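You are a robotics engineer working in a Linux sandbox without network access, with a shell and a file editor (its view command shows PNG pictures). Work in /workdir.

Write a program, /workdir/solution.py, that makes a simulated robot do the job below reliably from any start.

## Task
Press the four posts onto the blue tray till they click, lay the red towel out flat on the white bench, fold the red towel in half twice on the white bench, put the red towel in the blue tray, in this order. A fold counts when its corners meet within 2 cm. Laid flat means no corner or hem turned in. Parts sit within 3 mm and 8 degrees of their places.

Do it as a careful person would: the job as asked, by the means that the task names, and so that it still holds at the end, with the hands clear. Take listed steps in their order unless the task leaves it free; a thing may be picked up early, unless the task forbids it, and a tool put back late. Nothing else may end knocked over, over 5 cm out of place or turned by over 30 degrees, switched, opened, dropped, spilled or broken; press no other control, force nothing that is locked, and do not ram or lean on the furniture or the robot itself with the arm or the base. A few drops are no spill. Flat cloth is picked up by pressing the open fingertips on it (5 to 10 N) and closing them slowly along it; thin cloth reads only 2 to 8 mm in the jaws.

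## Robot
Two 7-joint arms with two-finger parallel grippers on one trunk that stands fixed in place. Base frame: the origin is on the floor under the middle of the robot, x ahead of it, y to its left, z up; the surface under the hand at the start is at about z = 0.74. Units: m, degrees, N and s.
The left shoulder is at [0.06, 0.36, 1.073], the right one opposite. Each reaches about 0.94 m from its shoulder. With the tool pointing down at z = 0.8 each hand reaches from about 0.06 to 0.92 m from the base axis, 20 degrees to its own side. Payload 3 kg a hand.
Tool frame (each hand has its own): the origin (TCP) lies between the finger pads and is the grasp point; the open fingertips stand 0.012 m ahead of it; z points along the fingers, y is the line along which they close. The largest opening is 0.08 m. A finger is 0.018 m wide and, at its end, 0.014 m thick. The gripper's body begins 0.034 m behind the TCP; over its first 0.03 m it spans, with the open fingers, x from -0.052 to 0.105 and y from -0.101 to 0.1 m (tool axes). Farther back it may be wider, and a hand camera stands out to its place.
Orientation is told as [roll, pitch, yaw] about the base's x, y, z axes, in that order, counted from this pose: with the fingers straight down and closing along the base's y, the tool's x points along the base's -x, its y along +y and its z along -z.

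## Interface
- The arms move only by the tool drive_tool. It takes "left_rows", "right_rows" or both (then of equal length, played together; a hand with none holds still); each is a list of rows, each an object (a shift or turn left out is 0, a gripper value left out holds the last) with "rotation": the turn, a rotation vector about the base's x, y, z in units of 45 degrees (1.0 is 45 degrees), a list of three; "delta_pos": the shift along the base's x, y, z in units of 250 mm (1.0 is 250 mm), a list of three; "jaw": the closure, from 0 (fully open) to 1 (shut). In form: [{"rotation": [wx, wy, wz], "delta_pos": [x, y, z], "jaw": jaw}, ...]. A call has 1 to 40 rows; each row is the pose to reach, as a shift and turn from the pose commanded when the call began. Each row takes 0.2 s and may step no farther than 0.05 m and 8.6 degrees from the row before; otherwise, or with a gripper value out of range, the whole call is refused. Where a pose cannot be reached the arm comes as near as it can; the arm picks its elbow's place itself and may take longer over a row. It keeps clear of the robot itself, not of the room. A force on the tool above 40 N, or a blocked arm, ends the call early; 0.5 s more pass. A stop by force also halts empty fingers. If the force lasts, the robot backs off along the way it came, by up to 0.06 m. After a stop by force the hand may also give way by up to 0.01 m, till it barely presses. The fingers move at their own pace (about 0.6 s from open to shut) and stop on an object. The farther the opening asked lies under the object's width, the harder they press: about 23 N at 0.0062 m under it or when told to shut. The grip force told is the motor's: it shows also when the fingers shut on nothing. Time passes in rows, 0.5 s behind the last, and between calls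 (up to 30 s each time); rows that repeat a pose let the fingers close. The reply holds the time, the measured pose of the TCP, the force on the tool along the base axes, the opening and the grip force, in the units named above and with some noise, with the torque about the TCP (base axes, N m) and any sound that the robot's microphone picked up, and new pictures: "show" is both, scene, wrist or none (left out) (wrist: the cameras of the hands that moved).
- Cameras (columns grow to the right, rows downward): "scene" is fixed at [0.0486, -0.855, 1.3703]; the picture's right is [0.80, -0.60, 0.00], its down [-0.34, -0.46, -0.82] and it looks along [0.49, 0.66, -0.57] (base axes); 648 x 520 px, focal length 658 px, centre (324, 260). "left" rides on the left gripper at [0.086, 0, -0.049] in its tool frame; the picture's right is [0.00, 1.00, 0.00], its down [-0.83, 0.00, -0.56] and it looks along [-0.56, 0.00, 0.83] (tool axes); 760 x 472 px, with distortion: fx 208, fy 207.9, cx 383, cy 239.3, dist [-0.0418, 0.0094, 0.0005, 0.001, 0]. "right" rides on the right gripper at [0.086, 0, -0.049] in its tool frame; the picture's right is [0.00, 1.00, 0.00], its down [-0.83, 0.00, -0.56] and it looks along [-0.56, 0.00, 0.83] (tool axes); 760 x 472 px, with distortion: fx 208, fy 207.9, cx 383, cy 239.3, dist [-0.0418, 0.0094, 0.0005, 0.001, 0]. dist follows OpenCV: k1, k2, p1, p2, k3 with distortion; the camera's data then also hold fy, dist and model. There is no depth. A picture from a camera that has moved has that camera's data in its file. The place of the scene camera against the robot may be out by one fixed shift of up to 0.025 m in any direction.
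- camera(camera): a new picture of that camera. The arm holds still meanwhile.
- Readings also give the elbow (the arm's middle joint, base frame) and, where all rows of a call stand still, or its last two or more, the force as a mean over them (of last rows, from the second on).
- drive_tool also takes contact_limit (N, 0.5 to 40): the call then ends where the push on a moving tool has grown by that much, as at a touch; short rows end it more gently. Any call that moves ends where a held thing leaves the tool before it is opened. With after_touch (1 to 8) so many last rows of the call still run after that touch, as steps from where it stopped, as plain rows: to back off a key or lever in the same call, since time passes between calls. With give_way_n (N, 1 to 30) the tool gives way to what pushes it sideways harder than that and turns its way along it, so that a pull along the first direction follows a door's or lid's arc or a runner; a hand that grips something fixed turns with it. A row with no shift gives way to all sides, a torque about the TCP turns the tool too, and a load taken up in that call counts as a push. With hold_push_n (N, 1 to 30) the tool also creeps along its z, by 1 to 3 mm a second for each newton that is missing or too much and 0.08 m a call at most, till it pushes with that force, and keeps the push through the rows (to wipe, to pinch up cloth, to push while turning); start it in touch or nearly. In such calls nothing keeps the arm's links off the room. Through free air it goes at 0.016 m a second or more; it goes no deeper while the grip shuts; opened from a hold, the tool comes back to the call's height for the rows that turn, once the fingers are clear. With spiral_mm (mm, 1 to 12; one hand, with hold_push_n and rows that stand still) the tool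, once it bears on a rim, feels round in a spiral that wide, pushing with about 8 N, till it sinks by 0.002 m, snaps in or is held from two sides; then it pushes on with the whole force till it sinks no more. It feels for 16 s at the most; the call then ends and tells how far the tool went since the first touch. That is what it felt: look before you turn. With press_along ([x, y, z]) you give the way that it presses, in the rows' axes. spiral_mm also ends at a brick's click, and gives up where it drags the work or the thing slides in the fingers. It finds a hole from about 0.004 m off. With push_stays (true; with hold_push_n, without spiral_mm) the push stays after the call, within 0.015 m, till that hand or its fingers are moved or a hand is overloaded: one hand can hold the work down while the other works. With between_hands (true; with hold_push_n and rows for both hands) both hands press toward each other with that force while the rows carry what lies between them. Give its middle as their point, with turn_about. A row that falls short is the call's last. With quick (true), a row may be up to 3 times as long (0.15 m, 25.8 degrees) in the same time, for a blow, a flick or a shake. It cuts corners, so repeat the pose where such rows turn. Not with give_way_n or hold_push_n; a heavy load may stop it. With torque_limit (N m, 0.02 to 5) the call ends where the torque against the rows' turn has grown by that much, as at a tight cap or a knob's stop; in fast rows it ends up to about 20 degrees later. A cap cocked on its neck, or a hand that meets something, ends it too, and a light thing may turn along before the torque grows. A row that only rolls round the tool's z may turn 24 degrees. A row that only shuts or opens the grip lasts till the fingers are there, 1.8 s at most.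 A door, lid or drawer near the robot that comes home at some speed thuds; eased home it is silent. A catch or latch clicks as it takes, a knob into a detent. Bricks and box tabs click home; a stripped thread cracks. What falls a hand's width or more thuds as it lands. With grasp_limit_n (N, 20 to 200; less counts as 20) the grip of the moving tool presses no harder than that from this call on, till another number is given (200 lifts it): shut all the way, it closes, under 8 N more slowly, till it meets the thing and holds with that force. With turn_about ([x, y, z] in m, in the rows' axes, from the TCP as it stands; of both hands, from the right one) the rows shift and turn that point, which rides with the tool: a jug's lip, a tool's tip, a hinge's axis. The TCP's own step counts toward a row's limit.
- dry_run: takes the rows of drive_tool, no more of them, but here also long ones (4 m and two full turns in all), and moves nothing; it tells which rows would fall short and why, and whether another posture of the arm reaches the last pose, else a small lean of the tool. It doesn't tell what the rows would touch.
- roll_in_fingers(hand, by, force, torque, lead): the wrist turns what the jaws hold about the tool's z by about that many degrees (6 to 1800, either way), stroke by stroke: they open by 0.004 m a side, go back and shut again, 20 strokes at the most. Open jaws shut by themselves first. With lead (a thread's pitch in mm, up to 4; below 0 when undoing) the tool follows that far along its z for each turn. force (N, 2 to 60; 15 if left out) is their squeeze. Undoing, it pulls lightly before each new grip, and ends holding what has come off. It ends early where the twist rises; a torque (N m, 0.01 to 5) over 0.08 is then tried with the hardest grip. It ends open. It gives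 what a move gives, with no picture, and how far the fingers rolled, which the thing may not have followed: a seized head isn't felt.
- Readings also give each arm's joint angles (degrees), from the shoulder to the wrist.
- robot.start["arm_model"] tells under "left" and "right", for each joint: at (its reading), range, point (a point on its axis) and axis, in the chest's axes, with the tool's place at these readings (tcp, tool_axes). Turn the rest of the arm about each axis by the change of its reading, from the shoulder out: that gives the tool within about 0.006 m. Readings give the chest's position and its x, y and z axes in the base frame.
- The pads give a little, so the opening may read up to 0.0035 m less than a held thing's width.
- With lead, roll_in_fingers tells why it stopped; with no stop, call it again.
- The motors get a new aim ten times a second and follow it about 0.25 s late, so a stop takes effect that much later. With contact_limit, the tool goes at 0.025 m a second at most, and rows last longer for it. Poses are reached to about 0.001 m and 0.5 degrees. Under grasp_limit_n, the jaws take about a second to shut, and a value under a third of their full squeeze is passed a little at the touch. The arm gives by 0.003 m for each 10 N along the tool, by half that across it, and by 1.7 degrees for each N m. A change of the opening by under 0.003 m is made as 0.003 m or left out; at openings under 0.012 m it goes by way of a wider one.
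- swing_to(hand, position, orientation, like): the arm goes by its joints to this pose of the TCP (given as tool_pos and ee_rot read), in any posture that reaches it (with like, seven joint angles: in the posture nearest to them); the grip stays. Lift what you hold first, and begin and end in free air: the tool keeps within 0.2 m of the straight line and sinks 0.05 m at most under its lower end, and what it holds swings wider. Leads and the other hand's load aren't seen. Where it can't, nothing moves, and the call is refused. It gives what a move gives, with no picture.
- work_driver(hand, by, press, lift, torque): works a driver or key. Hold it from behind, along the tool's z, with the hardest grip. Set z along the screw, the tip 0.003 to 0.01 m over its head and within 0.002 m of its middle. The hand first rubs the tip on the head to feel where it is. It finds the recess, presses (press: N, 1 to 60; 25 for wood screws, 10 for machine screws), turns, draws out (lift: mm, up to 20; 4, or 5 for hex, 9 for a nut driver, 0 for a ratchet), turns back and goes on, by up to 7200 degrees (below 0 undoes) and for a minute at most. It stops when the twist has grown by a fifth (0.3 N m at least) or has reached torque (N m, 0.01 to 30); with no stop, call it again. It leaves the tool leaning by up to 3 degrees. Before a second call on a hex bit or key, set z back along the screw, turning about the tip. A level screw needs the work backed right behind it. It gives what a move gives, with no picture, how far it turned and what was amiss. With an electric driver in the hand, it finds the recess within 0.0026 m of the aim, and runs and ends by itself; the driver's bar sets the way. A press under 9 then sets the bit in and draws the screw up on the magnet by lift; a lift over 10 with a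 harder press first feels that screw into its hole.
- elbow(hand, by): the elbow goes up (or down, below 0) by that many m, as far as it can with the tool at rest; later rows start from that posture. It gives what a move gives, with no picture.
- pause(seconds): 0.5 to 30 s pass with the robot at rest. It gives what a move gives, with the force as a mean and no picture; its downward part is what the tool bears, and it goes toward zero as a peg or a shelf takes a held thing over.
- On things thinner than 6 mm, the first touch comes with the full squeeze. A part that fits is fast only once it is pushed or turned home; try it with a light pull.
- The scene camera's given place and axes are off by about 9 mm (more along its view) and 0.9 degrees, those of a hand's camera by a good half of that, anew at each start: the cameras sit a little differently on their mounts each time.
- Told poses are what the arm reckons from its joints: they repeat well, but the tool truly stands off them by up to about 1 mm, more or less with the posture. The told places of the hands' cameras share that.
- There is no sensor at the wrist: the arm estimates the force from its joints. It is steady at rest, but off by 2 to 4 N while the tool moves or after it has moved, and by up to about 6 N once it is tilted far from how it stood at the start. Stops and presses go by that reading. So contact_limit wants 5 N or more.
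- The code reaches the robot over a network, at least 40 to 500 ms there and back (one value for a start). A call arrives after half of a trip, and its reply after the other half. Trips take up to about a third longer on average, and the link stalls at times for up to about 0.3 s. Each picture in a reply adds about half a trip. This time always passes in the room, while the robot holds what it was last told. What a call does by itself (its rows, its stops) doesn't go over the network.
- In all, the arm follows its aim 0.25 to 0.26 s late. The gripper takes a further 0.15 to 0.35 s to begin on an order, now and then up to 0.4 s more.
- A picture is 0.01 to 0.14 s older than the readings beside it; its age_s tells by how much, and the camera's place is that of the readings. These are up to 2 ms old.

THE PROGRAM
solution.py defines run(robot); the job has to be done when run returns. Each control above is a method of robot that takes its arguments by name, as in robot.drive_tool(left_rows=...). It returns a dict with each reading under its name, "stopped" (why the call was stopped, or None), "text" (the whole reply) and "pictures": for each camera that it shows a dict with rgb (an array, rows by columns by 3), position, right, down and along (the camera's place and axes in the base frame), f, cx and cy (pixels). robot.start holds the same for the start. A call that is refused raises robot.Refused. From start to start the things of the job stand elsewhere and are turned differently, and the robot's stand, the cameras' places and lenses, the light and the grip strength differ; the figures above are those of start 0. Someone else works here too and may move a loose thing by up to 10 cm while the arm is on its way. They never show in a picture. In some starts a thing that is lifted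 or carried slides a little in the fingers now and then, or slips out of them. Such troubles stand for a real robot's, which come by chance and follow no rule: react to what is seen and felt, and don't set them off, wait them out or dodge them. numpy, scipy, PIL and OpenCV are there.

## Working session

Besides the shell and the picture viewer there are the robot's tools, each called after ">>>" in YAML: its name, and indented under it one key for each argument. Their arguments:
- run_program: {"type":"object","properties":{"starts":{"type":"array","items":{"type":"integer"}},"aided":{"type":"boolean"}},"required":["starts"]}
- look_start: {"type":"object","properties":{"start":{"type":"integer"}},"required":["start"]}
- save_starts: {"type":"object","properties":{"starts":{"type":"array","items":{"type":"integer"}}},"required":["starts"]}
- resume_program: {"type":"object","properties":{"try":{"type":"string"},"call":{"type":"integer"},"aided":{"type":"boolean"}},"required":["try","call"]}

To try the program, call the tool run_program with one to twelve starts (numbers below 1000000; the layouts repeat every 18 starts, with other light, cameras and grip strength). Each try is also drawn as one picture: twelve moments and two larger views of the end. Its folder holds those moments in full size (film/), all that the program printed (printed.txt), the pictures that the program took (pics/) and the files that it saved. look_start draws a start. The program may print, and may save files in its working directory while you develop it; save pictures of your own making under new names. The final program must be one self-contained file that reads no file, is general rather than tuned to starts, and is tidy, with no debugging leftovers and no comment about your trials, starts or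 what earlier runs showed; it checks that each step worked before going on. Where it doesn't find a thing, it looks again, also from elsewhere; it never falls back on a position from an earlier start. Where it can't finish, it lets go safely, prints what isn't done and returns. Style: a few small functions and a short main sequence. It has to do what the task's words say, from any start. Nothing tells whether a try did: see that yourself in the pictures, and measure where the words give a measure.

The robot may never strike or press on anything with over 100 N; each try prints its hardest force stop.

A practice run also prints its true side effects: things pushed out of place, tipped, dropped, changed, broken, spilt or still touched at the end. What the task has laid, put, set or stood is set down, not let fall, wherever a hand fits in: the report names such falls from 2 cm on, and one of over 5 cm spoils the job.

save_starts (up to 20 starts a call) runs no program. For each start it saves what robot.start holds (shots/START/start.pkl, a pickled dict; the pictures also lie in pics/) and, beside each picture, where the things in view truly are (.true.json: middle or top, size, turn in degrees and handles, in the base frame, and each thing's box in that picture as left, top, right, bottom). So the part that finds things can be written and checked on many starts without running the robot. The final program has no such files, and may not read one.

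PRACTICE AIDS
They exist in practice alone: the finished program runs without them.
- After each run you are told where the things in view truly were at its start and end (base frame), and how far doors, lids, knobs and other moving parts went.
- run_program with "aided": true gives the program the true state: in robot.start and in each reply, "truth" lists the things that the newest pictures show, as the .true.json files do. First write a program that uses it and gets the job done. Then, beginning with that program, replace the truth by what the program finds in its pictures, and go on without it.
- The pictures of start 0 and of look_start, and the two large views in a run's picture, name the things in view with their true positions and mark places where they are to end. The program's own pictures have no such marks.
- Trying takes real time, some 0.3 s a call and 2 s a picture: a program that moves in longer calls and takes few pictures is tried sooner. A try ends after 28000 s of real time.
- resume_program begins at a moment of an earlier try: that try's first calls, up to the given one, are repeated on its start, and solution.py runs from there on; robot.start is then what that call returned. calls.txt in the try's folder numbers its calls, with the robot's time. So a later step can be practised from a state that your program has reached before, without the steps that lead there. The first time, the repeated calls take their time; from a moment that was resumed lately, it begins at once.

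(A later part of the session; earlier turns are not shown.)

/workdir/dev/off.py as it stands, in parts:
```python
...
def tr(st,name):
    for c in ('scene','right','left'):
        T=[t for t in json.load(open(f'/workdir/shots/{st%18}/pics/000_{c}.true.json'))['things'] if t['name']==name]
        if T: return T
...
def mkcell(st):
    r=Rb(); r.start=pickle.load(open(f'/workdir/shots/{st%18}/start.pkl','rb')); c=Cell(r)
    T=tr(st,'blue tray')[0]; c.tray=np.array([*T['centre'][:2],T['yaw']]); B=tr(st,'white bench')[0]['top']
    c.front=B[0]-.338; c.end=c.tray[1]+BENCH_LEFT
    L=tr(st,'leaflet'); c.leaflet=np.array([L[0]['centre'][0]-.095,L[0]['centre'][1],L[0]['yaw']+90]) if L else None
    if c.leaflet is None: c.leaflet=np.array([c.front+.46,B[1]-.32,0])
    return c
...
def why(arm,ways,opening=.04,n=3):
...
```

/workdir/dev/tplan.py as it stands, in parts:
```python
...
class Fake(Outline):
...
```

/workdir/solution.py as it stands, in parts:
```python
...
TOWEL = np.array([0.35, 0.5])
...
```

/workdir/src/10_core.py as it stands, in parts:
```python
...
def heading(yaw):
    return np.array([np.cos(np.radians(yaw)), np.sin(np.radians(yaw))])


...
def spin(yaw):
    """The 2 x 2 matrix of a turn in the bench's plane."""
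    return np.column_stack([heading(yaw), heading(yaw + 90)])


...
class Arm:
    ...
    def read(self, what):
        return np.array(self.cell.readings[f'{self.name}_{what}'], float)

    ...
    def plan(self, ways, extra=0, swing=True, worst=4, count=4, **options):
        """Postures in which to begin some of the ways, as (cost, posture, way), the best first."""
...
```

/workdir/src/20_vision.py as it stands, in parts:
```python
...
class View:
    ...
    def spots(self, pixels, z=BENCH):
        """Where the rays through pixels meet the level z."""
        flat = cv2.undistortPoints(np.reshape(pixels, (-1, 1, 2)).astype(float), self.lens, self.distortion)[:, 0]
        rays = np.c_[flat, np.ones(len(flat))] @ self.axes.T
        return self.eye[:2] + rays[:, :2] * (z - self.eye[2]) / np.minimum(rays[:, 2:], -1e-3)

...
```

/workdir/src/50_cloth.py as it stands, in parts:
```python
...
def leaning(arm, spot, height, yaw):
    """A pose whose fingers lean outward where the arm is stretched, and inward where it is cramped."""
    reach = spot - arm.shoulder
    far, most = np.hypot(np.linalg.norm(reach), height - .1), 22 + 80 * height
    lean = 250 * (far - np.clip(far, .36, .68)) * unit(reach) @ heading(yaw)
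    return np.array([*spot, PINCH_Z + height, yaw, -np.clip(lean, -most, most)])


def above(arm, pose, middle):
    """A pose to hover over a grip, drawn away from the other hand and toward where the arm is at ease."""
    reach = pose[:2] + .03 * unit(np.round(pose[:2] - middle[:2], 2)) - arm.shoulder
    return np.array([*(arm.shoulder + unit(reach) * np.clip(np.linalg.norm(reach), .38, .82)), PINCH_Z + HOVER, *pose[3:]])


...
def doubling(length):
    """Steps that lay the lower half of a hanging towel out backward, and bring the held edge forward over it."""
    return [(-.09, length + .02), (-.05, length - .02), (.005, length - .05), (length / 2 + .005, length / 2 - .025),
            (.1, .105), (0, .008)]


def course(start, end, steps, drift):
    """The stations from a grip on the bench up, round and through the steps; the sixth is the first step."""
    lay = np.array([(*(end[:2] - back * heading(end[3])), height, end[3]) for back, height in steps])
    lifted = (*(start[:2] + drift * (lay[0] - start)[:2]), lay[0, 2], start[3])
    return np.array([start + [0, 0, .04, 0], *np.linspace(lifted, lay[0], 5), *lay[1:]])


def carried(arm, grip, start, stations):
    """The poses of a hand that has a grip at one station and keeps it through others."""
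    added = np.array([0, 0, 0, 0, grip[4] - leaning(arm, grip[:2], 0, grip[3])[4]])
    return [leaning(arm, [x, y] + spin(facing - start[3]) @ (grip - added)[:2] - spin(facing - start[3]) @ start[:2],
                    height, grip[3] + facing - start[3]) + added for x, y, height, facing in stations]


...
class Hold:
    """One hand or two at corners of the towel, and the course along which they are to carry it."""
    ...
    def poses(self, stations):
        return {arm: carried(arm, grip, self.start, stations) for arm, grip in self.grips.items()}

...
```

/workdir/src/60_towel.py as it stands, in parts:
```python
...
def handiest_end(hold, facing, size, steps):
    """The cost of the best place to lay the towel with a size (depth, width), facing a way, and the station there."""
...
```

```bash
cd /workdir && cat src/60_towel.py; cat dev/x_base.py dev/x3.py; cat dev/tplan.py; cat dev/off.py
```

```text
# ---------------------------------------------------------------- the towel

HALF, QUARTER = np.array([TOWEL[1] / 2, TOWEL[0]]), np.array([TOWEL[0] / 2, TOWEL[1] / 2])
SQUARE = np.array(list(itertools.product(np.linspace(-.5, .5, 7), repeat=2)))


def look_at_towel(cell, spot, distance=.4):
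    """The towel's whole outline: seen from over a spot, else from over the part in sight or from elsewhere."""
    others = [(cell.front + .27, cell.tray[1] + y) for y in (.45, .1, .7)]
    for _ in range(6):
        arm = cell.right if spot[1] < cell.tray[1] + .15 else cell.left
        arm.other.park()
        view = arm.look_at(spot, distance, tilts=(25, 15, 0, -15))
        towel = Outline(cell, view) if view else None
        if towel and towel.area > .01 and not towel.cut.any() and np.linalg.norm(towel.middle - spot) < .15:
            towel_truth(cell, 'seen')  # DEV
            return towel
        if towel and towel.area > .003:
            spot, distance = towel.middle, min(distance + .05, .5)
        elif others:
            spot = others.pop(0)
    raise Unfinished('the towel was not found')


def strain(arm, spots):
    reach = np.linalg.norm(spots - arm.shoulder, axis=-1)
    return np.maximum((reach - .7) / .1, (.44 - reach) / .07).clip(0) ** 2


def handiest_end(hold, facing, size, steps):
    """The cost of the best place to lay the towel with a size (depth, width), facing a way, and the station there."""
    cell, turn = hold.cell, facing - hold.start[3]
    middles = level_grid(cell.front + np.arange(.1, .45, .015), cell.tray[1] + np.arange(.2, .8, .015))[..., :2].reshape(-1, 2)
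    rim = middles[:, None] + (SQUARE * size) @ spin(facing).T
    room = np.min([cell.beside_tray(rim) - .1, cell.before_leaflet(rim, BENCH) - .055,
                   2 * (rim[..., 0] - cell.front - .045), .5 * (cell.end - .2 - rim[..., 1])], axis=(0, 2))
    costs = (np.minimum(room, 0) / .025) ** 2 + (turn / 120) ** 2 + .3 * (strain(cell.left, middles) + strain(cell.right, middles))
    ends = middles + (size[0] / 2 - .7 * hold.pinch.inset) * heading(facing)
    for arm, spot in hold.spots.items():
        hands = ends + spin(turn) @ (spot - hold.start[:2])
        costs += np.max([strain(arm, hands - back * heading(facing)) for back, _ in steps], 0) + strain(arm, spot)
    return costs.min() + np.linalg.norm(ends[costs.argmin()] - hold.start[:2]), np.array([*ends[costs.argmin()], 0, facing])


def best_hold(options, steps, styles, tries=8, **how):
    """Of options (cost, end, hold), the cheapest hold that the arms can carry through; or None."""
    for _, end, hold in sorted(options, key=lambda option: option[0])[:tries]:
        if hold.plan(end, steps, styles, **how):
            return hold
    return None


def two_handed(cell, towel, pair, pinch, size, steps):
    """Options for taking a pair of corners, one in each hand, and laying the towel with that edge leading."""
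    options = []
    for right, left in (pair, pair[::-1]):
        across = 90 + wrap(bearing(left.tip - right.tip) - 90)
        side = 90 * np.sign(((left.tip + right.tip) / 2 - towel.middle) @ heading(across + 90))
        if abs(across - 90) < 125:
            hold = Hold(cell, {cell.right: right, cell.left: left}, across + side, pinch)
            for final in range(30, 151, 15):
                cost, end = handiest_end(hold, final + side, size, steps)
                options.append((cost + ((final - 90) / 60) ** 2 + ((across - 90) / 120) ** 2, end, hold))
    return options


def hold_by_pair(cell, towel, least):
    """A hold on two corners that seem to end a long hem or, failing that, on two that lie opposite; or None."""
    ranked, steps = [], trailing(TOWEL[0] - .014)
    for pair in itertools.combinations(towel.corners, 2):
        poorer, better = sorted(pair, key=lambda corner: corner.merit)
        line = better.tip - poorer.tip
        span, merit = np.linalg.norm(line), poorer.merit + better.merit
        if 25 < abs(wrap(better.outward - bearing(line))) < 65 and .45 < span < .54 and better.merit > .5:
            ranked.append((2 + merit - 15 * abs(span - TOWEL[1]), pair))
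        elif span > least:
            ranked.append((.5 * merit + 5 * (span - .6), pair))
    log('PAIRS', [(round(m, 2), np.round([c.tip for c in p], 2).tolist()) for m, p in ranked])  # DEV
    return first(best_hold(two_handed(cell, towel, pair, TOP_LAYER, TOWEL, steps), steps, ANY_WAY, 4)
                 for _, pair in sorted(ranked, key=lambda item: -item[0])[:3])


def hold_by_one(cell, towel, shunned):
    """A hold on the likeliest of the towel's own corners, or on any spot of its rim; or None."""
    spots = towel.rim[::len(towel.rim) // 8]
    corners = towel.corners + [Corner(spot, bearing(spot - towel.middle), 0, -1) for spot in spots]
    steps, size = trailing(.56), np.array([.58, .2])

    def promise(corner):
        tried = sum(np.linalg.norm(corner.tip - spot) < .04 for spot in shunned)
        return corner.merit + np.linalg.norm(corner.tip - towel.middle) - .5 * tried

    for corner in sorted(corners, key=promise, reverse=True):
        holds = [Hold(cell, {arm: corner}, corner.outward, TOP_LAYER) for arm in (cell.left, cell.right)]
        options = [(*handiest_end(hold, corner.outward + wrap(facing - corner.outward), size, steps), hold)
                   for hold in holds for facing in (-105, -90, -75, 75, 90, 105)]
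        hold = best_hold(options, steps, ANY_WAY, 4)
        if hold:
            return hold
    return None


def spread_towel(cell, spot):
    """Lay the towel out flat. Hung by one corner it shows the opposite one; hung by these two, it shows the others."""
    shunned = []
    for attempt in range(14):
        towel = look_at_towel(cell, spot)
        corners = towel.as_rectangle(TOWEL, .022)
        if corners and max(corner.blunt for corner in corners) < .013:
            return towel
        hold = hold_by_pair(cell, towel, .54 - .015 * attempt) or hold_by_one(cell, towel, shunned)
        if hold is None:
            break
        spot = towel.middle
        if hold.take():
            if hold.follow(hold.poses(hold.stations[:6]), .22) and len(hold.grips) == 2:
                hold.stretch()
            hold.follow(hold.poses(hold.stations[5:]))
            hold.let_go(hold.grips)
            spot = hold.stations[-1, :2] - (.16 if len(hold.grips) == 2 else .28) * heading(hold.stations[-1, 3])
        else:
            shunned += [corner.tip for corner in hold.corners.values()]
    raise Unfinished('the towel could not be laid flat')


def meet_corners(hold):
    """Bring each held corner down on the corner that lies below it, as its hand's camera shows that."""
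    ways = {}
    for arm, (pose,) in hold.poses(hold.stations[-1:]).items():
        outward = pose[3] + 180
        below = Outline(hold.cell, arm.look()).corner_near(pose[:2] + hold.pinch.inset * heading(outward), outward, .09)
        log('BELOW', arm.name, below and below.tip, below and below.tip - pose[:2] - hold.pinch.inset * heading(outward), below and below.blunt)  # DEV
        if below:
            pose = np.array([*(below.tip - .9 * hold.pinch.inset * heading(outward)), *pose[2:]])
        ways[arm] = [pose + [*(-.025 * heading(hold.stations[-1, 3])), .035, 0, 0], pose]
    towel_truth(hold.cell, 'below')  # DEV
    return hold.follow(ways, .1)


def fold_towel(cell, towel, size, pinch):
    """Fold the towel across its length: hang it by a short side, lay its lower half and bring that side over."""
    folded = np.array([size[1] / 2, size[0]])
    steps = doubling(size[1] - .7 * pinch.inset)
    for _ in range(3):
        corners = towel.as_rectangle(size, .035)
        hold = corners and best_hold([option for pair in (corners[:2], corners[2:])
                                      for option in two_handed(cell, towel, pair, pinch, folded, steps)], steps, CAMERA_OUT, 12)
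        if not hold:
            return None
        if hold.take():
            held = hold.follow(hold.poses(hold.stations[:6]), .22)
            scene(cell, 'hung')  # DEV
            held &= hold.follow(hold.poses(hold.stations[6:-1]), .14)
            held &= meet_corners(hold)
            hold.let_go(hold.grips)
            towel = look_at_towel(cell, hold.stations[-1, :2] - .45 * folded[0] * heading(hold.stations[-1, 3]), .3)
            return towel if held and towel.as_rectangle(folded, .035) else None
        towel = look_at_towel(cell, towel.middle)
    return None


def truth_cell(robot, st):
    import json
    s = pickle.load(open(f'/workdir/shots/{st % 18}/start.pkl', 'rb'))
    if 'arm_model' not in robot.start:
        robot.start['arm_model'] = s['arm_model']; robot.start.setdefault('chest position', s['chest position'])
    cell = Cell(robot)
    T = {t['name']: t for c in ('scene', 'left', 'right') for t in json.load(open(f'/workdir/shots/{st % 18}/pics/000_{c}.true.json'))['things']}
    cell.tray = np.array([*T['blue tray']['centre'][:2], T['blue tray']['yaw']])
    cell.front, cell.end = T['white bench']['top'][0] - .338, T['white bench']['top'][1] + .615
    for a in (cell.left, cell.right): a.yaw = a.read('ee_rot')[2]
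    return cell
def towel_truth(cell, tag=''):
    for t in cell.readings.get('truth') or []:
        if t['name'] == 'red towel':
            c = np.array(t['own_corners']); d = lambda i, j: round(float(np.linalg.norm((c[i] - c[j]))) * 1000)
            log('TOWEL', tag, c, t.get('lies_open'), t.get('top_z'), {f'{i}{j}': d(i, j) for i, j in itertools.combinations(range(4), 2) if d(i, j) < 100}); cell.mid = np.array(t['centre'][:2]); return c
def scene(cell, tag=''):
    p = cell.call('camera', camera='scene')['pictures']['scene']; keep('scene', (p, cell.readings.get('truth'), np.zeros(6), np.zeros(5))); return towel_truth(cell, tag)
def pop():
    L = open('/workdir/dev/queue').read().split('\n'); open('/workdir/dev/queue', 'w').write('\n'.join(L[1:])); log('VARIANT', L[0]); return eval(L[0])
def run(robot):
    try: experiment(robot)
    except Exception: log(traceback.format_exc()); print('FAILED')
def setup(robot):
    cell = truth_cell(robot, 1); cell.fitted = [0, 1, 2, 3]; cell.leaflet = np.array([.825, -.185, 2])
    cell.left.mount = pickle.load(open('/workdir/runs/010_start1/p028_left.pkl', 'rb'))[2]; cell.right.mount = pickle.load(open('/workdir/runs/010_start1/p019_right.pkl', 'rb'))[2]
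    return cell
def experiment(robot):
    cell = setup(robot); towel_truth(cell)
    towel = look_at_towel(cell, cell.mid)
    towel = fold_towel(cell, towel, TOWEL, ONE_LAYER)
    towel = fold_towel(cell, towel, HALF, TWO_LAYERS)
exec(open('/workdir/dev/off.py').read())
towel_truth=lambda *a:None
class Fake(Outline):
    def __init__(s,mid,facing,size):
        s.middle=mid; sg=np.array([(1,-1),(1,1),(-1,1),(-1,-1)])
        s.corners=[Corner(mid+spin(facing)@(g*size/2),facing+bearing(g),0,1) for g in sg]
        s.rim=np.array([c.tip for c in s.corners]); s.area=np.prod(size)
def after(hold,size): e=hold.stations[-1]; return Fake(e[:2]-(size[0]/2-.7*hold.pinch.inset)*heading(e[3]),e[3],size)
def desc(h): return 'none' if not h else '%s>%s %s'%(h.start.round(2)[[0,1,3]].tolist(),h.stations[-1].round(2)[[0,1,3]].tolist(),[round(float(p[0]),1) for p in h.plans.values()])
def chain(st,side):
    c=mkcell(st); c.end=tr(st,'white bench')[0]['top'][1]+.615; c.fitted=[0,1,2,3]; t0=time.time()
    t=Fake(np.array([c.front+.22,c.tray[1]+.52]),side,TOWEL); steps=trailing(.336)
    h=best_hold(two_handed(c,t,t.corners[:2],TOP_LAYER,TOWEL,steps),steps,ANY_WAY,4); print(st,side,'flat',desc(h))
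    if not h: return
    t=after(h,TOWEL)
    for size,pinch in ((TOWEL,ONE_LAYER),(HALF,TWO_LAYERS)):
        folded=np.array([size[1]/2,size[0]]); steps=doubling(size[1]-.7*pinch.inset); k=t.as_rectangle(size,.03)
        h=best_hold([o for p in (k[:2],k[2:]) for o in two_handed(c,t,p,pinch,folded,steps)],steps,CAMERA_OUT,12); print('    fold',desc(h),'%.0fs'%(time.time()-t0))
        if not h: return
        t=after(h,folded)
    return c,t
if __name__=='__main__':
    for st in map(int,sys.argv[1:]):
        for side in (180,0): chain(st,side)
import glob,json,sys
exec(''.join(open(f).read() for f in sorted(glob.glob('/workdir/src/[1-8]*.py'))))
np.set_printoptions(precision=4,suppress=True,linewidth=200)
log=lambda *a: print(*a) if VERB[0] else None
VERB=[0]
def tr(st,name):
    for c in ('scene','right','left'):
        T=[t for t in json.load(open(f'/workdir/shots/{st%18}/pics/000_{c}.true.json'))['things'] if t['name']==name]
        if T: return T
class Rb: pass
def mkcell(st):
    r=Rb(); r.start=pickle.load(open(f'/workdir/shots/{st%18}/start.pkl','rb')); c=Cell(r)
    T=tr(st,'blue tray')[0]; c.tray=np.array([*T['centre'][:2],T['yaw']]); B=tr(st,'white bench')[0]['top']
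    c.front=B[0]-.338; c.end=c.tray[1]+BENCH_LEFT
    L=tr(st,'leaflet'); c.leaflet=np.array([L[0]['centre'][0]-.095,L[0]['centre'][1],L[0]['yaw']+90]) if L else None
    if c.leaflet is None: c.leaflet=np.array([c.front+.46,B[1]-.32,0])
    return c
def load(f):
    p=pickle.load(open(f,'rb')); v=View(p[0],p[2]); v.truth=p[1]; v.pose=p[3]; return v
def why(arm,ways,opening=.04,n=3):
    ways=np.array([[w[0],*w] for w in ways],float); W=np.repeat(ways,len(POSTURES),0); seeds=np.tile(POSTURES,(len(ways),1))
    seeds[:,0]-=arm.side*bearing((W[:,0,:2]-arm.shoulder).T)
    q,alive=arm.inverse(W[:,0],seeds,rounds=20); P=densify(W,.04,12); out=[]; worst=np.zeros(len(W)); wi=[None]*len(W)
    for k in range(P.shape[1]):
        if not alive.any(): break
        idx=np.where(alive)[0]; q[idx],ok=arm.inverse(P[idx,k],q[idx]); d=arm.discomfort(q[idx],opening,alone=True)
        for i,o,dd in zip(idx,ok,d):
            c,r=arm.spheres(q[i][None],opening); g=(arm.cell.clearance(c)-r)[0]
            info=(k,P.shape[1],P[i,k].round(2).tolist(),q[i].round().tolist(),'reach' if not o else 'gap %d %.3f'%(g.argmin(),g.min()))
            if not o or np.isinf(dd): alive[i]=False; out.append(info)
            elif dd>worst[i]: worst[i]=dd; wi[i]=info
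    print(arm.name,'alive',alive.sum())
    for o in sorted(out,key=lambda o:-o[0])[:3*n:3]: print('   dies',o)
    for i in sorted(np.where(alive)[0],key=lambda i:worst[i])[:1]: print('   best',worst[i].round(2),wi[i])
import sys; sys.path.insert(0,'/workdir/dev'); from mont import mont
def truthc(v):
    for t in v.truth or []:
        if t['name']=='red towel': return np.array(t['own_corners'])
def rect(v,mid,half,px,z=.742):
    half=np.zeros(2)+half
    im=v.sample(level_grid(mid[0]-np.arange(-half[0],half[0],px),mid[1]-np.arange(-half[1],half[1],px),z))
    im=np.ascontiguousarray(np.clip(im*200/max(np.percentile(im,85),1),0,255).astype(np.uint8)[...,::-1])
    return im,(lambda p: tuple(int(round(a)) for a in ((np.array(mid[:2])-np.array(p[:2])+half)/px)[::-1]))
def marks(im,to,v):
    c=truthc(v)
    if c is not None:
        for k,p in enumerate(c):
            u=to(v.spots(v.pixels(p),.742)[0]); cv2.circle(im,u,3,(0,255,0),1); cv2.putText(im,str(k),(u[0]+4,u[1]+4),0,.45,(255,0,0),1)
def fingers(im,to,x,y,yaw,op):
    for s in (-1,1):
        P=[to(np.array([x,y])+spin(yaw)@[a,s*b]) for a,b in ((-.009,op/2),(.009,op/2),(.009,op/2+.014),(-.009,op/2+.014))]
        cv2.polylines(im,[np.array(P)],True,(255,0,0),1)
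def save(ims,cols,w,h,labels=None): cv2.imwrite('/workdir/v/a.png',mont(ims,cols,w,h,labels))
```

```bash
cd /workdir && cat src/20_vision.py src/30_posts.py
```

```text
# ---------------------------------------------------------------- pictures

class View:
    """A white-balanced picture and the camera that took it."""

    def __init__(self, picture, mount=np.zeros(6)):
        self.picture = picture
        rgb = cv2.GaussianBlur(picture['rgb'].astype(np.float32), (0, 0), .6) + 1
        grey = rgb[(rgb.min(2) > .65 * rgb.max(2)) & (rgb[..., 1] > 60)]
        self.rgb = rgb / np.median(grey / grey[:, 1:2], 0) if len(grey) else rgb
        self.lens = np.array([[picture['f'], 0, picture['cx']], [0, picture.get('fy', picture['f']), picture['cy']],
                              [0, 0, 1]], float)
        self.distortion = np.array(picture.get('dist', np.zeros(5)), float)
        self.correct(mount)

    def correct(self, mount):
        """Place the camera by its told pose and a correction (shift, turn) in its own axes."""
        told = np.column_stack([self.picture[key] for key in ('right', 'down', 'along')])
        self.eye = self.picture['position'] + told @ mount[:3]
        self.axes = told @ Rotation.from_rotvec(mount[3:]).as_matrix()

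    def pixels(self, points):
        local = (np.asarray(points) - self.eye) @ self.axes
        x, y = np.moveaxis(local[..., :2] / np.maximum(local[..., 2:], 1e-3), -1, 0)
        k1, k2, p1, p2, _ = self.distortion
        square = x * x + y * y
        gain = 1 + k1 * square + k2 * square ** 2
        bent = np.stack([x * gain + 2 * p1 * x * y + p2 * (square + 2 * x * x),
                         y * gain + 2 * p2 * x * y + p1 * (square + 2 * y * y)], -1)
        return bent * np.diag(self.lens)[:2] + self.lens[:2, 2]

    def spots(self, pixels, z=BENCH):
        """Where the rays through pixels meet the level z."""
        flat = cv2.undistortPoints(np.reshape(pixels, (-1, 1, 2)).astype(float), self.lens, self.distortion)[:, 0]
        rays = np.c_[flat, np.ones(len(flat))] @ self.axes.T
        return self.eye[:2] + rays[:, :2] * (z - self.eye[2]) / np.minimum(rays[:, 2:], -1e-3)

    def sample(self, points):
        """The colours at a grid (rows, columns, 3) of points; 0 outside the picture."""
        return cv2.remap(self.rgb, self.pixels(points).astype(np.float32), None, cv2.INTER_LINEAR)

    def outlines(self, has_colour, least=25):
        mask = has_colour(cv2.resize(self.rgb, None, fx=2, fy=2)).astype(np.uint8)
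        found = cv2.findContours(mask, cv2.RETR_EXTERNAL, cv2.CHAIN_APPROX_NONE)[0]
        return [outline[:, 0] / 2 - .25 for outline in found if cv2.contourArea(outline) >= 4 * least]

    def holds(self, outline):
        return outline.min() > 1 and (outline.max(0) < np.array(self.rgb.shape[1::-1]) - 2).all()


def is_yellow(rgb):
    r, g, b = np.moveaxis(rgb, -1, 0)
    return (g - b > .3 * g) & (g > .62 * r) & (r > 25) & (r > .95 * g)


def is_blue(rgb):
    r, g, b = np.moveaxis(rgb, -1, 0)
    return (b - r > .27 * b) & (b > 1.12 * g) & (b > 18)


def box_round(spots):
    """Middle, long side, short side and direction of the long side of the least rectangle round spots."""
    middle, (a, b), yaw = cv2.minAreaRect((1000 * spots).astype(np.float32))
    return np.array(middle) / 1000, max(a, b) / 1000, min(a, b) / 1000, yaw + 90 * (b > a)


def area_of(spots):
    return cv2.contourArea((1000 * spots).astype(np.float32)) / 1e6


def rings(profile, angles=range(0, 360, 15)):
    """Points on circles (place along x, radius) about the x axis; angles count from the top."""
    return np.array([[(x, *(radius * heading(angle))[::-1]) for angle in angles] for x, radius in profile])


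# A post's surface, with its socket toward +x.
POST = rings([(POST_LENGTH / 2, POST_RADIUS)] + [(-POST_LENGTH / 2 + .006 * (1 - heading(a)[1]), POST_RADIUS * heading(a)[0])
                                                 for a in (0, 20, 40, 60, 75, 90)]).reshape(-1, 3)
FAN = np.column_stack([heading(angle) for angle in range(0, 360, 15)])


def lying(post, points=POST, floor=BENCH):
    """Points of a post that lies at (x, y, direction of its socket), in the base frame."""
    return np.concatenate([points[..., :2] @ spin(post[2]).T + post[:2], points[..., 2:] + floor + POST_RADIUS], -1)


def overhang(view, outline, points):
    """By how many pixels the picture of a convex body stands out over an outline, in each direction."""
    return (view.pixels(points) @ FAN).max(0) - (outline @ FAN).max(0)


def socket_signs(view, post, floor):
    """How plainly the picture shows this post's ring, and its hole where that faces the camera."""
    facing = int(bearing([view.eye[2] - floor, (view.eye[:2] - post[:2]) @ heading(post[2] + 90)]))
    skin = rings([(x, POST_RADIUS) for x in np.arange(.005, .0181, .0005)], range(facing - 40, facing + 41, 8))
    shade = view.sample(lying(post, skin, floor))[..., 0].mean(1) + 1
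    ring = (1 - 2 * shade[5:-5] / (shade[:-10] + shade[10:])).max()
    hole = lying(post, rings([(POST_LENGTH / 2, .002)]), floor)
    shown = unit(view.eye - hole[0, 0])[:2] @ heading(post[2])
    darkness = 1 - view.sample(hole)[..., 0].mean() / np.median(shade)
    return min(ring, .04), np.clip(shown - .15, 0, .3) * (darkness - .18 - .4 * shown)


def find_posts(cell, view):
    """The posts that lie in full view, as (pose, outline, how sure its direction is)."""
    found = []
    for outline in filter(view.holds, view.outlines(is_yellow)):
        middle, length, _, yaw = box_round(view.spots(outline, BENCH + POST_RADIUS))
        if not .04 < length < .11 or cell.clearance(np.r_[middle, BENCH + .03]) < -.012 or middle[1] < cell.tray[1] - .3:
            continue
        if any(np.linalg.norm(view.spots(outline, TRAY_RIM + .03) - cell.pins()[pin], axis=1).min() < .016 for pin in cell.fitted):
            continue
        floor = floor_at(cell, middle)
        fits = [least_squares(lambda post: overhang(view, outline, lying(post, floor=floor)), [*middle, yaw + flip],
                              x_scale=[.001, .001, 3], max_nfev=12) for flip in (0, 180)]
        signs = [sum(socket_signs(view, fit.x, floor)) - .15 * fit.fun.std() for fit in fits]
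        best = fits[int(np.argmax(signs))]
        size = np.linalg.norm(np.ptp(outline, axis=0))
        if best.fun.std() < .3 + .022 * size and abs(best.fun.mean()) < .6 + .03 * size:
            found.append((best.x, outline, abs(signs[0] - signs[1])))
    return found


def floor_at(cell, spot):
    return TRAY_FLOOR if cell.tray is not None and cell.beside_tray(spot) < 0 else BENCH


def find_tray(view):
    """The tray's middle and the direction of its short sides, or None."""
    for outline in sorted(view.outlines(is_blue, 800), key=len, reverse=True):
        spots = view.spots(outline, TRAY_RIM - .004)
        middle, length, width, yaw = box_round(spots)
        if np.abs([width, length] - 2 * TRAY_HALF).max() < .028 and area_of(spots) > .75 * length * width:
            return np.array([*middle, yaw + 90])
    return None


def find_leaflet(view):
    """The middle of the leaflet's foot and the way it leans, from the two blue figures low on it; or None."""
    figures = []
    for outline in filter(view.holds, view.outlines(is_blue, 80)):
        spots = view.spots(outline, BENCH + .055)
        if .004 < area_of(spots) < .04:
            moments = cv2.moments(outline.astype(np.float32))
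            figures.append(view.spots([moments['m10'] / moments['m00'], moments['m01'] / moments['m00']], BENCH + .055)[0])
    for left, right in sorted(itertools.permutations(figures, 2), key=lambda pair: pair[0][0] + pair[1][0]):
        yaw = wrap(bearing(left - right) - 90)
        if abs(np.linalg.norm(left - right) - .202) < .018 and abs(yaw) < 30:
            return np.array([*((left + right) / 2 - .035 * heading(yaw)), yaw])
    return None


def level_grid(xs, ys, z=BENCH):
    return np.stack(np.meshgrid(xs, ys, [z], indexing='ij'), -1)[:, :, 0]


def find_front(view, y):
    """The x of the bench's front edge near y: the first long, sharp step from the dark floor to the bright top."""
    xs = np.arange(.2, .62, .002)
    shade = np.log(view.sample(level_grid(xs, np.arange(y - .25, y + .25, .004)))[..., 1] + 5)
    smooth = cv2.blur(shade, (9, 3))
    grain = cv2.blur(np.abs(shade - cv2.blur(shade, (5, 5))), (9, 3))
    plain = np.median(smooth - 8 * grain, axis=1)
    seen = np.median(shade, axis=1) > np.log(6)
    return xs[4 + np.argmax((plain[8:] - plain[:-8]) * seen[:-8])]


def find_end(cell, view):
    """The y of the bench's left edge, by the wall: the sharpest step into shade there."""
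    ys = cell.tray[1] + BENCH_LEFT + np.arange(-.04, .2, .002)
    shade = np.log(view.sample(level_grid(cell.front + np.arange(.03, .45, .004), ys))[..., 1] + 5)
    steps = np.median(np.where(shade[:, 6:] > np.log(6), shade[:, :-6] - shade[:, 6:], 0), axis=0)
    log('end', ys[3 + steps.argmax()], steps.max())  # DEV
    return ys[3 + steps.argmax()] if steps.max() > .12 else cell.end


def find_pin(view, guess):
    """The place of the bare pin near a guess: a grey disc amid the blue. Or None."""
    steps = np.arange(-32, 33) * .0005
    r, _, b = np.moveaxis(view.sample(level_grid(guess[0] + steps, guess[1] + steps, PIN_TOP - .002)), -1, 0)
    blue = np.clip((b - r) / (b + 1) / .45, 0, 1).astype(np.float32)
    radii = np.hypot(*np.meshgrid(steps[17:-17], steps[17:-17]))
    disc, ring = radii < .0038, (radii > .0045) & (radii < .007)
    match = cv2.matchTemplate(blue, (ring / ring.sum() - disc / disc.sum()).astype(np.float32), cv2.TM_CCORR)
    log('pin match', match.max())  # DEV
    return guess + steps[15:-15][list(np.unravel_index(match.argmax(), match.shape))] if match.max() > .36 else None


def shows_yellow(view, points):
    """Whether a post's colour fills the places of a grid of points in the picture."""
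    return np.mean(is_yellow(view.sample(points))) > .9


def find_heap(cell, view):
    """The spots that the crumpled towel covers, as a tree to search; or None."""
    spots = level_grid(cell.front + np.arange(0, BENCH_DEPTH, .004), np.arange(cell.tray[1], cell.end, .004), BENCH + .015)
    r, g, _ = np.moveaxis(view.sample(spots), -1, 0)
    red = cv2.morphologyEx(((r > 1.6 * g) & (r > 20)).astype(np.uint8), cv2.MORPH_OPEN, np.ones((2, 2)))
    red = cv2.morphologyEx(red, cv2.MORPH_CLOSE, np.ones((7, 7))) > 0
    return cKDTree(spots[red][:, :2]) if red.any() else None


def calibrate(cell, views):
    """Correct the mounts of the hands' cameras so that all their views agree on where the posts lie."""
    arms = list(views)
    sights = [(arms.index(arm), view, *sight) for arm in arms for view in views[arm] for sight in find_posts(cell, view)]
    posts, matched = [], []
    for camera, view, post, outline, _ in sorted(sights, key=lambda sight: -sight[4]):
        gaps = [np.linalg.norm(post[:2] - known[:2]) for known in posts]
        if min(gaps, default=1) > .03:
            posts.append(post)
            gaps.append(0)
        matched.append((camera, view, int(np.argmin(gaps)), outline))

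    def errors(x):
        parts = [x[:12] / np.tile([.004, .004, .006, .006, .006, .006], 2)]
        for camera, view, index, outline in matched:
            view.correct(x[6 * camera:6 * camera + 6])
            ahead, behind = overhang(view, outline, lying(x[12 + 3 * index:15 + 3 * index])).reshape(2, -1)
            parts += [ahead - behind, .2 * (ahead + behind - np.mean(ahead + behind))]
        return np.concatenate(parts)

    scale = np.r_[np.tile([.001] * 3 + [.003] * 3, 2), np.tile([.001, .001, 3], len(posts))]
    x = least_squares(errors, np.r_[np.zeros(12), np.ravel(posts)], loss='soft_l1', x_scale=scale, max_nfev=25).x
    for camera, arm in enumerate(arms):
        arm.mount = x[6 * camera:6 * camera + 6]
        for view in views[arm]:
            view.correct(arm.mount)
    counts = np.bincount([index for _, _, index, _ in matched], minlength=len(posts))
    log('calibrated', x[:12], counts, x[12:].reshape(-1, 3))  # DEV
    return [x[12 + 3 * index:15 + 3 * index] for index in np.argsort(-counts)[:4] if counts[index] > 1]


# ---------------------------------------------------------------- looking round

def first(things):
    return next((thing for thing in things if thing is not None), None)


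def overviews(arm, ys):
    """Pictures from high over the front of the bench, taken as they are asked for."""
    for y in ys:
        if arm.swing([[(.42, y, 1.08, 0, 15)]]) is not None:
            yield arm.look()


def locate_tray(cell):
    """Look for the tray with the right hand, from over its last place and then from elsewhere."""
    for view in overviews(cell.right, np.array([0, .15, -.15, .3]) + (-.3 if cell.tray is None else cell.tray[1])):
        tray, cell.leaflet = find_tray(view), first([find_leaflet(view), cell.leaflet])
        if tray is not None:
            if cell.tray is not None:
                tray[2] = cell.tray[2] + wrap(2 * (tray[2] - cell.tray[2])) / 2
            cell.tray = tray
            log('tray', tray, 'leaflet', cell.leaflet)  # DEV
            return view
    raise Unfinished('the tray was not found')


def survey(cell):
    """Find the tray, the leaflet and the bench's edge, and correct both cameras on the posts."""
    views = [View(cell.robot.start['pictures'][name]) for name in ('right', 'left', 'scene')]
    cell.tray, cell.leaflet = first(map(find_tray, views)), first(map(find_leaflet, views[:2]))
    if cell.tray is not None:
        cell.left.park()
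    view = locate_tray(cell)
    if cell.leaflet is None:
        closer = (cell.right.look_at(cell.tray[:2] + [.2, y], .4) for y in (.1, 0))
        cell.leaflet = first(map(find_leaflet, filter(None, closer)))
    cell.front, cell.end = find_front(view, cell.tray[1] + .2), cell.tray[1] + BENCH_LEFT
    x, y = np.mean([post[:2] for post, _, _ in find_posts(cell, view)] or [cell.tray[:2] + [0, .3]], 0)
    views = {}
    for arm in (cell.left, cell.right):
        arm.other.park()
        views[arm] = list(overviews(arm, [y + .1 * arm.side]))
        for yaw, tilt, z in ((-60, 10, .92), (60, 10, .92), (0, 30, 1.0)):
            ways = [[(*([min(x, reach), y] + .03 * heading(yaw)), z, yaw, tilt)] for reach in (.62, .55, .48)]
            if arm.swing(ways, extra=[0, 1, 2]) is not None:
                views[arm].append(arm.look())
    cell.loose = calibrate(cell, views)
    cell.heap = first(find_heap(cell, view) for view in views[cell.left])
    locate_tray(cell)


# ---------------------------------------------------------------- the posts

# A lying post is taken with the hand leaning toward its socket; a quarter turn then stands it on the socket.
PICK_TILT, FIT_TILT = -27, 63
GRIP_HEIGHT, GRIP_BACK, POST_OPENING = 0.0165, 0.0065, 0.042
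AXIS_OFFSET, SOCKET_DROP = GRIP_HEIGHT - POST_RADIUS, GRIP_BACK + POST_LENGTH / 2
# Grips are (tilt, turn from the post's axis); a post that is hemmed in is taken by its ends.
FIT_GRIP, ANY_GRIP = [(PICK_TILT, 0)], list(itertools.product((10, -10, -27, 30), (0, 180)))
END_GRIP = list(itertools.product((0, 20, -20), (90, -90)))


def way_down(pose):
    return [raised(pose, height) for height in (.15, .07, 0)]


def way_to_post(cell, post, tilt=PICK_TILT, flip=0):
    spot = post[:2] - GRIP_BACK * heading(post[2]) * abs(heading(flip)[0])
    return way_down([*spot, floor_at(cell, post[:2]) + GRIP_HEIGHT, post[2] + flip, tilt])


def opening_for(flip):
    return POST_OPENING if abs(heading(flip)[0]) > .5 else .074


def holds_post(arm):
    return arm.read('grip_force') > 5 and arm.read('grip_width') > .0155


def take_post(cell, arm, post, way):
    """Go down a way and take the post, if it still lies there as believed. Tells whether it is held."""
    opening = opening_for(way[0, 3] - post[2])
    arm.move(way[1:2], opening=opening)
    view, floor = arm.look(), floor_at(cell, post[:2])
    core = rings([(x, .6 * POST_RADIUS) for x in np.linspace(-.023, .025, 9)], (-90, 0, 90))
    there = shows_yellow(view, lying(post, core, floor))
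    log('there', there, socket_signs(view, post + [0, 0, 180], floor))  # DEV
    if there and socket_signs(view, post + [0, 0, 180], floor)[1] > .02:
        cell.loose.append(post + [0, 0, 180])
    elif there:
        arm.move([raised(way[2], .028)])
        if not arm.move(way[2:], contact_limit=12)['stopped']:
            arm.set_jaws([0, 0])
        if not holds_post(arm):
            arm.set_jaws([opening])
    arm.move(way[:1], speed=.15)
    return holds_post(arm)


def lay_post_down(cell, arm, tilt, flip):
    """Lay the held post on a free spot, turned so that the right hand can take it well. Returns its pose."""
    spots = level_grid(cell.front + np.arange(.08, .34, .04), cell.tray[1] + np.arange(.1, .7, .04))[..., :2].reshape(-1, 2)
    room = np.min([cell.beside_tray(spots), cell.from_heap(spots),
                   *(np.linalg.norm(spots - post[:2], axis=1) for post in cell.loose)], 0)
    reach = np.abs(np.linalg.norm(spots - cell.right.shoulder, axis=1) - .55)
    for spot in spots[np.argsort(.1 * reach - np.minimum(room, .09))[:16]]:
        picks = [way_to_post(cell, np.array([*spot, yaw])) for yaw in range(0, 360, 30)]
        handy = cell.right.plan(picks, swing=False, worst=1, opening=POST_OPENING, alone=True)
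        ways = [way_to_post(cell, np.array([*spot, way[0, 3]]), tilt, flip) for _, _, way in handy]
        way = arm.swing(ways, worst=1.5, opening=opening_for(flip)) if ways else None
        if way is not None:
            arm.move([raised(way[2], .045)])
            arm.move(way[2:], contact_limit=12)
            arm.set_jaws([opening_for(flip) - .012, opening_for(flip)])
            arm.move(way[:1])
            return np.array([*spot, way[0, 3] - flip])
    raise Unfinished('there is no room to lay a post down')


def held_offset(arm, view):
    """Where the held post stands from the TCP; None if it has slid or leans, or shows its hole."""
    pose = arm.pose
    top = pose[2] + POST_LENGTH - SOCKET_DROP - .006
    for outline in view.outlines(is_yellow, 600):
        middle, length, width, _ = box_round(view.spots(outline, top))
        if np.linalg.norm(middle - pose[:2]) < .02: log('held', (middle - pose[:2]) @ spin(pose[3]), length, width)  # DEV
        crown = level_grid(middle[0] + np.linspace(-.004, .004, 5), middle[1] + np.linspace(-.004, .004, 5), top)
        if np.linalg.norm(middle - pose[:2] + AXIS_OFFSET * heading(pose[3])) < .0045 and length < 1.15 * width:
            shade = view.sample(crown)[..., 0]
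            return middle - pose[:2] if shade.min() > .6 * shade.max() and shows_yellow(view, crown) else None
    return None


def push_home(arm, seat):
    """Lower the post over its pin, feeling for the pin if it lands on it, and press. Tells whether it clicked."""
    arm.move([raised(seat, .04), raised(seat, .022)], speed=.1)
    replies = [arm.move([raised(seat, .005)], speed=.02, contact_limit=8)]
    feel = {'spiral_mm': 4} if arm.pose[2] > seat[2] + .009 else {}
    for options in ({'hold_push_n': 22, **feel}, {'hold_push_n': 30}):
        if not any('snap' in reply.get('heard', '') for reply in replies) and (feel or arm.pose[2] > seat[2] - .008):
            replies.append(arm.cell.call('drive_tool', right_rows=[{}] * 7, press_along=[0, 0, -1], **options))
            feel = {}
    return any('snap' in reply.get('heard', '') for reply in replies)


def fit_post(cell, index):
    """Press the post in the right hand onto a pin. Tells whether it clicked home."""
    arm = cell.right
    for _ in range(2):
        guess, ways = cell.pins()[index], []
        for yaw in range(0, 360, 10):
            seat = np.array([*(guess + AXIS_OFFSET * heading(yaw)), TRAY_RIM + SOCKET_DROP, yaw, FIT_TILT])
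            beside = seat + [*(.045 * heading(yaw)), .04, 0, 0]
            ways.append([raised(beside, .1), beside, raised(seat, .04), seat])
        way = arm.swing(ways, opening=.034)
        if way is None or not holds_post(arm):
            return False
        arm.move(way[1:2])
        view = arm.look()
        pin, offset = find_pin(view, guess), held_offset(arm, view)
        log('pin', pin, guess, offset)  # DEV
        clicked = pin is not None and offset is not None and push_home(arm, np.array([*(pin - offset), *way[-1, 2:]]))
        if clicked:
            arm.set_jaws([.034, .034])
            cell.fitted.append(index)
            cell.tray[:2] += (pin - guess) / 2
        arm.move([[*arm.pose[:2], way[1, 2], *way[1, 3:]], way[0]], speed=.12)
        if clicked or offset is None:
            return clicked
        locate_tray(cell)
    return False


def reach_for_post(cell):
    """Swing over the nearest post that can be taken for fitting, else over one that can be taken at all."""
    posts = sorted(cell.loose, key=lambda post: np.linalg.norm(post[:2] - cell.right.shoulder))
    for grips, arm in [(FIT_GRIP, cell.right), *itertools.product((ANY_GRIP, END_GRIP), (cell.right, cell.left))]:
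        options = {'worst': 1.3 if grips is FIT_GRIP else 2.5, 'opening': opening_for(grips[0][1])}
        for post in posts:
            cell.loose = [other for other in posts if other is not post]
            ways = [way_to_post(cell, post, *grip) for grip in grips]
            if arm.plan(ways, swing=False, alone=True, **options):
                arm.other.park()
                way = arm.swing(ways, **options)
                if way is not None:
                    return arm, post, way, grips is FIT_GRIP
    raise Unfinished(f'{4 - len(cell.fitted)} of the posts could not be found or reached')


def look_for_posts(cell, last):
    """Look at the loose posts afresh: from close over a spot, and from further round if some are missing."""
    sights = []
    cell.left.park()
    rounds = [(cell.tray[:2] + shift, .36) for shift in ((0, .25), (0, 0), (-.1, .4), (.15, .35))]
    for spot, distance in [(last, .26), *rounds]:
        view = cell.right.look_at(spot, distance, yaws=(-30, 0, 30))
        sights += find_posts(cell, view) if view else []
        cell.loose = []
        for post, _, _ in sorted(sights, key=lambda sight: -len(sight[1])):
            if all(np.linalg.norm(post[:2] - known[:2]) > .018 for known in cell.loose):
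                cell.loose.append(post)
        if len(cell.loose) + len(cell.fitted) >= 4:
            break
    log('posts', np.array(cell.loose))  # DEV


def fit_posts(cell):
    """Press the four posts home, the far pins first. A post that lies unhandily is first laid elsewhere."""
    last = cell.tray[:2] + [0, .25]
    for _ in range(18):
        if len(cell.loose) + len(cell.fitted) < 4:
            look_for_posts(cell, last)
        arm, post, way, for_fitting = reach_for_post(cell)
        last = post[:2]
        if take_post(cell, arm, post, way) and for_fitting:
            bare = set(range(4)) - set(cell.fitted)
            fit_post(cell, max(bare, key=lambda index: np.linalg.norm(cell.pins()[index] - arm.shoulder)))
        if holds_post(arm):
            cell.loose.append(lay_post_down(cell, arm, way[0, 4], way[0, 3] - post[2]))
        if len(cell.fitted) == 4:
            return
    raise Unfinished(f'{4 - len(cell.fitted)} of the posts could not be fitted')
```

```bash
cd /workdir && cat > dev/tdiag.py <<'EOF'
exec(open('/workdir/dev/tplan.py').read().split("if __name__")[0])
st=int(sys.argv[1]); c=mkcell(st); c.end=tr(st,'white bench')[0]['top'][1]+.615; c.fitted=[0,1,2,3]
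print('tray',c.tray,'front',c.front,'end',c.end,'leaflet',c.leaflet)
for size,pinch in ((TOWEL,ONE_LAYER),(HALF,TWO_LAYERS)):
  folded=np.array([size[1]/2,size[0]]); steps=doubling(size[1]-.7*pinch.inset)
  for facing in (180,0,-30,-60,-90,150):
    mid=np.array([c.front+.24,c.tray[1]+.5])
    t=Fake(mid,facing+90,size[::-1][::-1]) if 0 else None
    # held edge of length size[0], facing given
    e=mid+ (size[1]/2)*heading(facing)*0
    hold_mid=np.array([.56,c.tray[1]+.45])
    cs=[Corner(hold_mid+spin(facing)@np.array([0,s*size[0]/2]),facing+s*45,0,1) for s in (1,-1)]
    cs=sorted(cs,key=lambda k:k.tip[1])
    h=Hold(c,{c.right:cs[0],c.left:cs[1]},facing,pinch)
    cost,end=handiest_end(h,facing,folded,steps)
    t0=time.time(); ok=h.plan(end,steps,CAMERA_OUT)
    print(size,facing,'cost %.1f'%cost,end.round(2),ok,h.plans and [round(float(p[0]),1) for p in h.plans.values()],'%.1fs'%(time.time()-t0))
    if not ok:
        st_=course(h.start,end,steps,.4)
        for arm,spot in h.spots.items():
            ways=[]
            for turn,tilt,_ in CAMERA_OUT:
                grip=leaning(arm,spot,0,h.corners[arm].outward+turn)+[0,0,0,0,tilt]; poses=carried(arm,grip,h.start,st_)
                ways.append([above(arm,grip,h.start),grip,*poses,above(arm,poses[-1],end)])
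            why(arm,ways,pinch.opening,1)
EOF
python3 dev/tdiag.py 1
```

```text
tray [ 0.63  -0.227 88.   ] front 0.3549999999999999 end 0.785 leaflet [ 0.819 -0.182  1.   ]
[0.35 0.5 ] 180 cost 2.4 [  0.52   0.17   0.   180.  ] True [0.0, 0.1] 0.4s
[0.35 0.5 ] 0 cost 2.2 [0.7  0.17 0.   0.  ] False None 0.1s
right alive 0
   dies (17, 47, [0.64, 0.04, 1.26, 135.0, 6.18], [40.0, 45.0, -12.0, 38.0, 3.0, 111.0, -103.0], 'reach')
left alive 36
   dies (20, 47, [0.75, 0.34, 1.26, 225.0, 1.11], [0.0, 39.0, 5.0, 38.0, -4.0, 108.0, -132.0], 'reach')
   best 0.74 (21, 47, [0.79, 0.33, 1.26, 225.0, 16.34], [13.0, 35.0, -13.0, 44.0, -5.0, 90.0, -133.0], 'gap 28 0.084')
[0.35 0.5 ] -30 cost 1.4 [  0.69   0.16   0.   -30.  ] True [1.4, 0.0] 0.3s
[0.35 0.5 ] -60 cost 2.3 [  0.68   0.13   0.   -60.  ] True [0.0, 0.8] 0.4s
[0.35 0.5 ] -90 cost 11.0 [  0.57   0.01   0.   -90.  ] False None 0.0s
right alive 0
left alive 24
   dies (46, 52, [0.41, 0.06, 0.81, 45.0, 0.0], [-9.0, 24.0, 43.0, 142.0, -39.0, 26.0, 112.0], 'reach')
   best 1.53 (7, 52, [0.4, 0.22, 0.87, 45.0, 10.0], [12.0, -4.0, 9.0, 159.0, 19.0, 31.0, 49.0], 'gap 26 0.025')
[0.35 0.5 ] 150 cost 0.6 [  0.51   0.27   0.   150.  ] True [0.0, 0.0] 0.4s
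[0.25 0.35] 180 cost 0.6 [  0.54   0.12   0.   180.  ] True [0.0, 0.0] 0.5s
[0.25 0.35] 0 cost 0.6 [0.63 0.12 0.   0.  ] True [0.5, 0.8] 2.0s
[0.25 0.35] -30 cost 0.1 [  0.6    0.12   0.   -30.  ] True [0.3, 0.1] 1.8s
[0.25 0.35] -60 cost 0.2 [  0.59   0.11   0.   -60.  ] False None 2.9s
right alive 56
   best 0.0 None
left alive 29
   dies (2, 38, [0.65, 0.3, 0.79, 165.0, 10.0], [14.0, 32.0, -6.0, 124.0, 17.0, 15.0, -202.0], 'reach')
   best 0.19 (28, 38, [0.6, 0.31, 0.9, 165.0, -20.0], [-10.0, 24.0, 17.0, 112.0, -10.0, 65.0, -182.0], 'gap 28 0.081')
[0.25 0.35] -90 cost 4.0 [  0.53   0.03   0.   -90.  ] False None 0.0s
right alive 0
left alive 26
   dies (37, 42, [0.43, 0.05, 0.79, 45.0, 0.0], [-0.0, 28.0, 35.0, 138.0, -40.0, 24.0, 112.0], 'reach')
   best 0.91 (0, 42, [0.43, 0.24, 0.87, 45.0, 10.0], [6.0, -1.0, 11.0, 155.0, 17.0, 32.0, 46.0], 'gap 27 0.038')
[0.25 0.35] 150 cost 0.1 [  0.52   0.19   0.   150.  ] False None 2.9s
right alive 48
   best 0.0 None
left alive 55
   dies (22, 37, [0.6, 0.26, 1.01, 285.0, -20.0], [-94.0, -6.0, 99.0, 129.0, 34.0, 48.0, -92.0], 'reach')
   best 0.0 None
```

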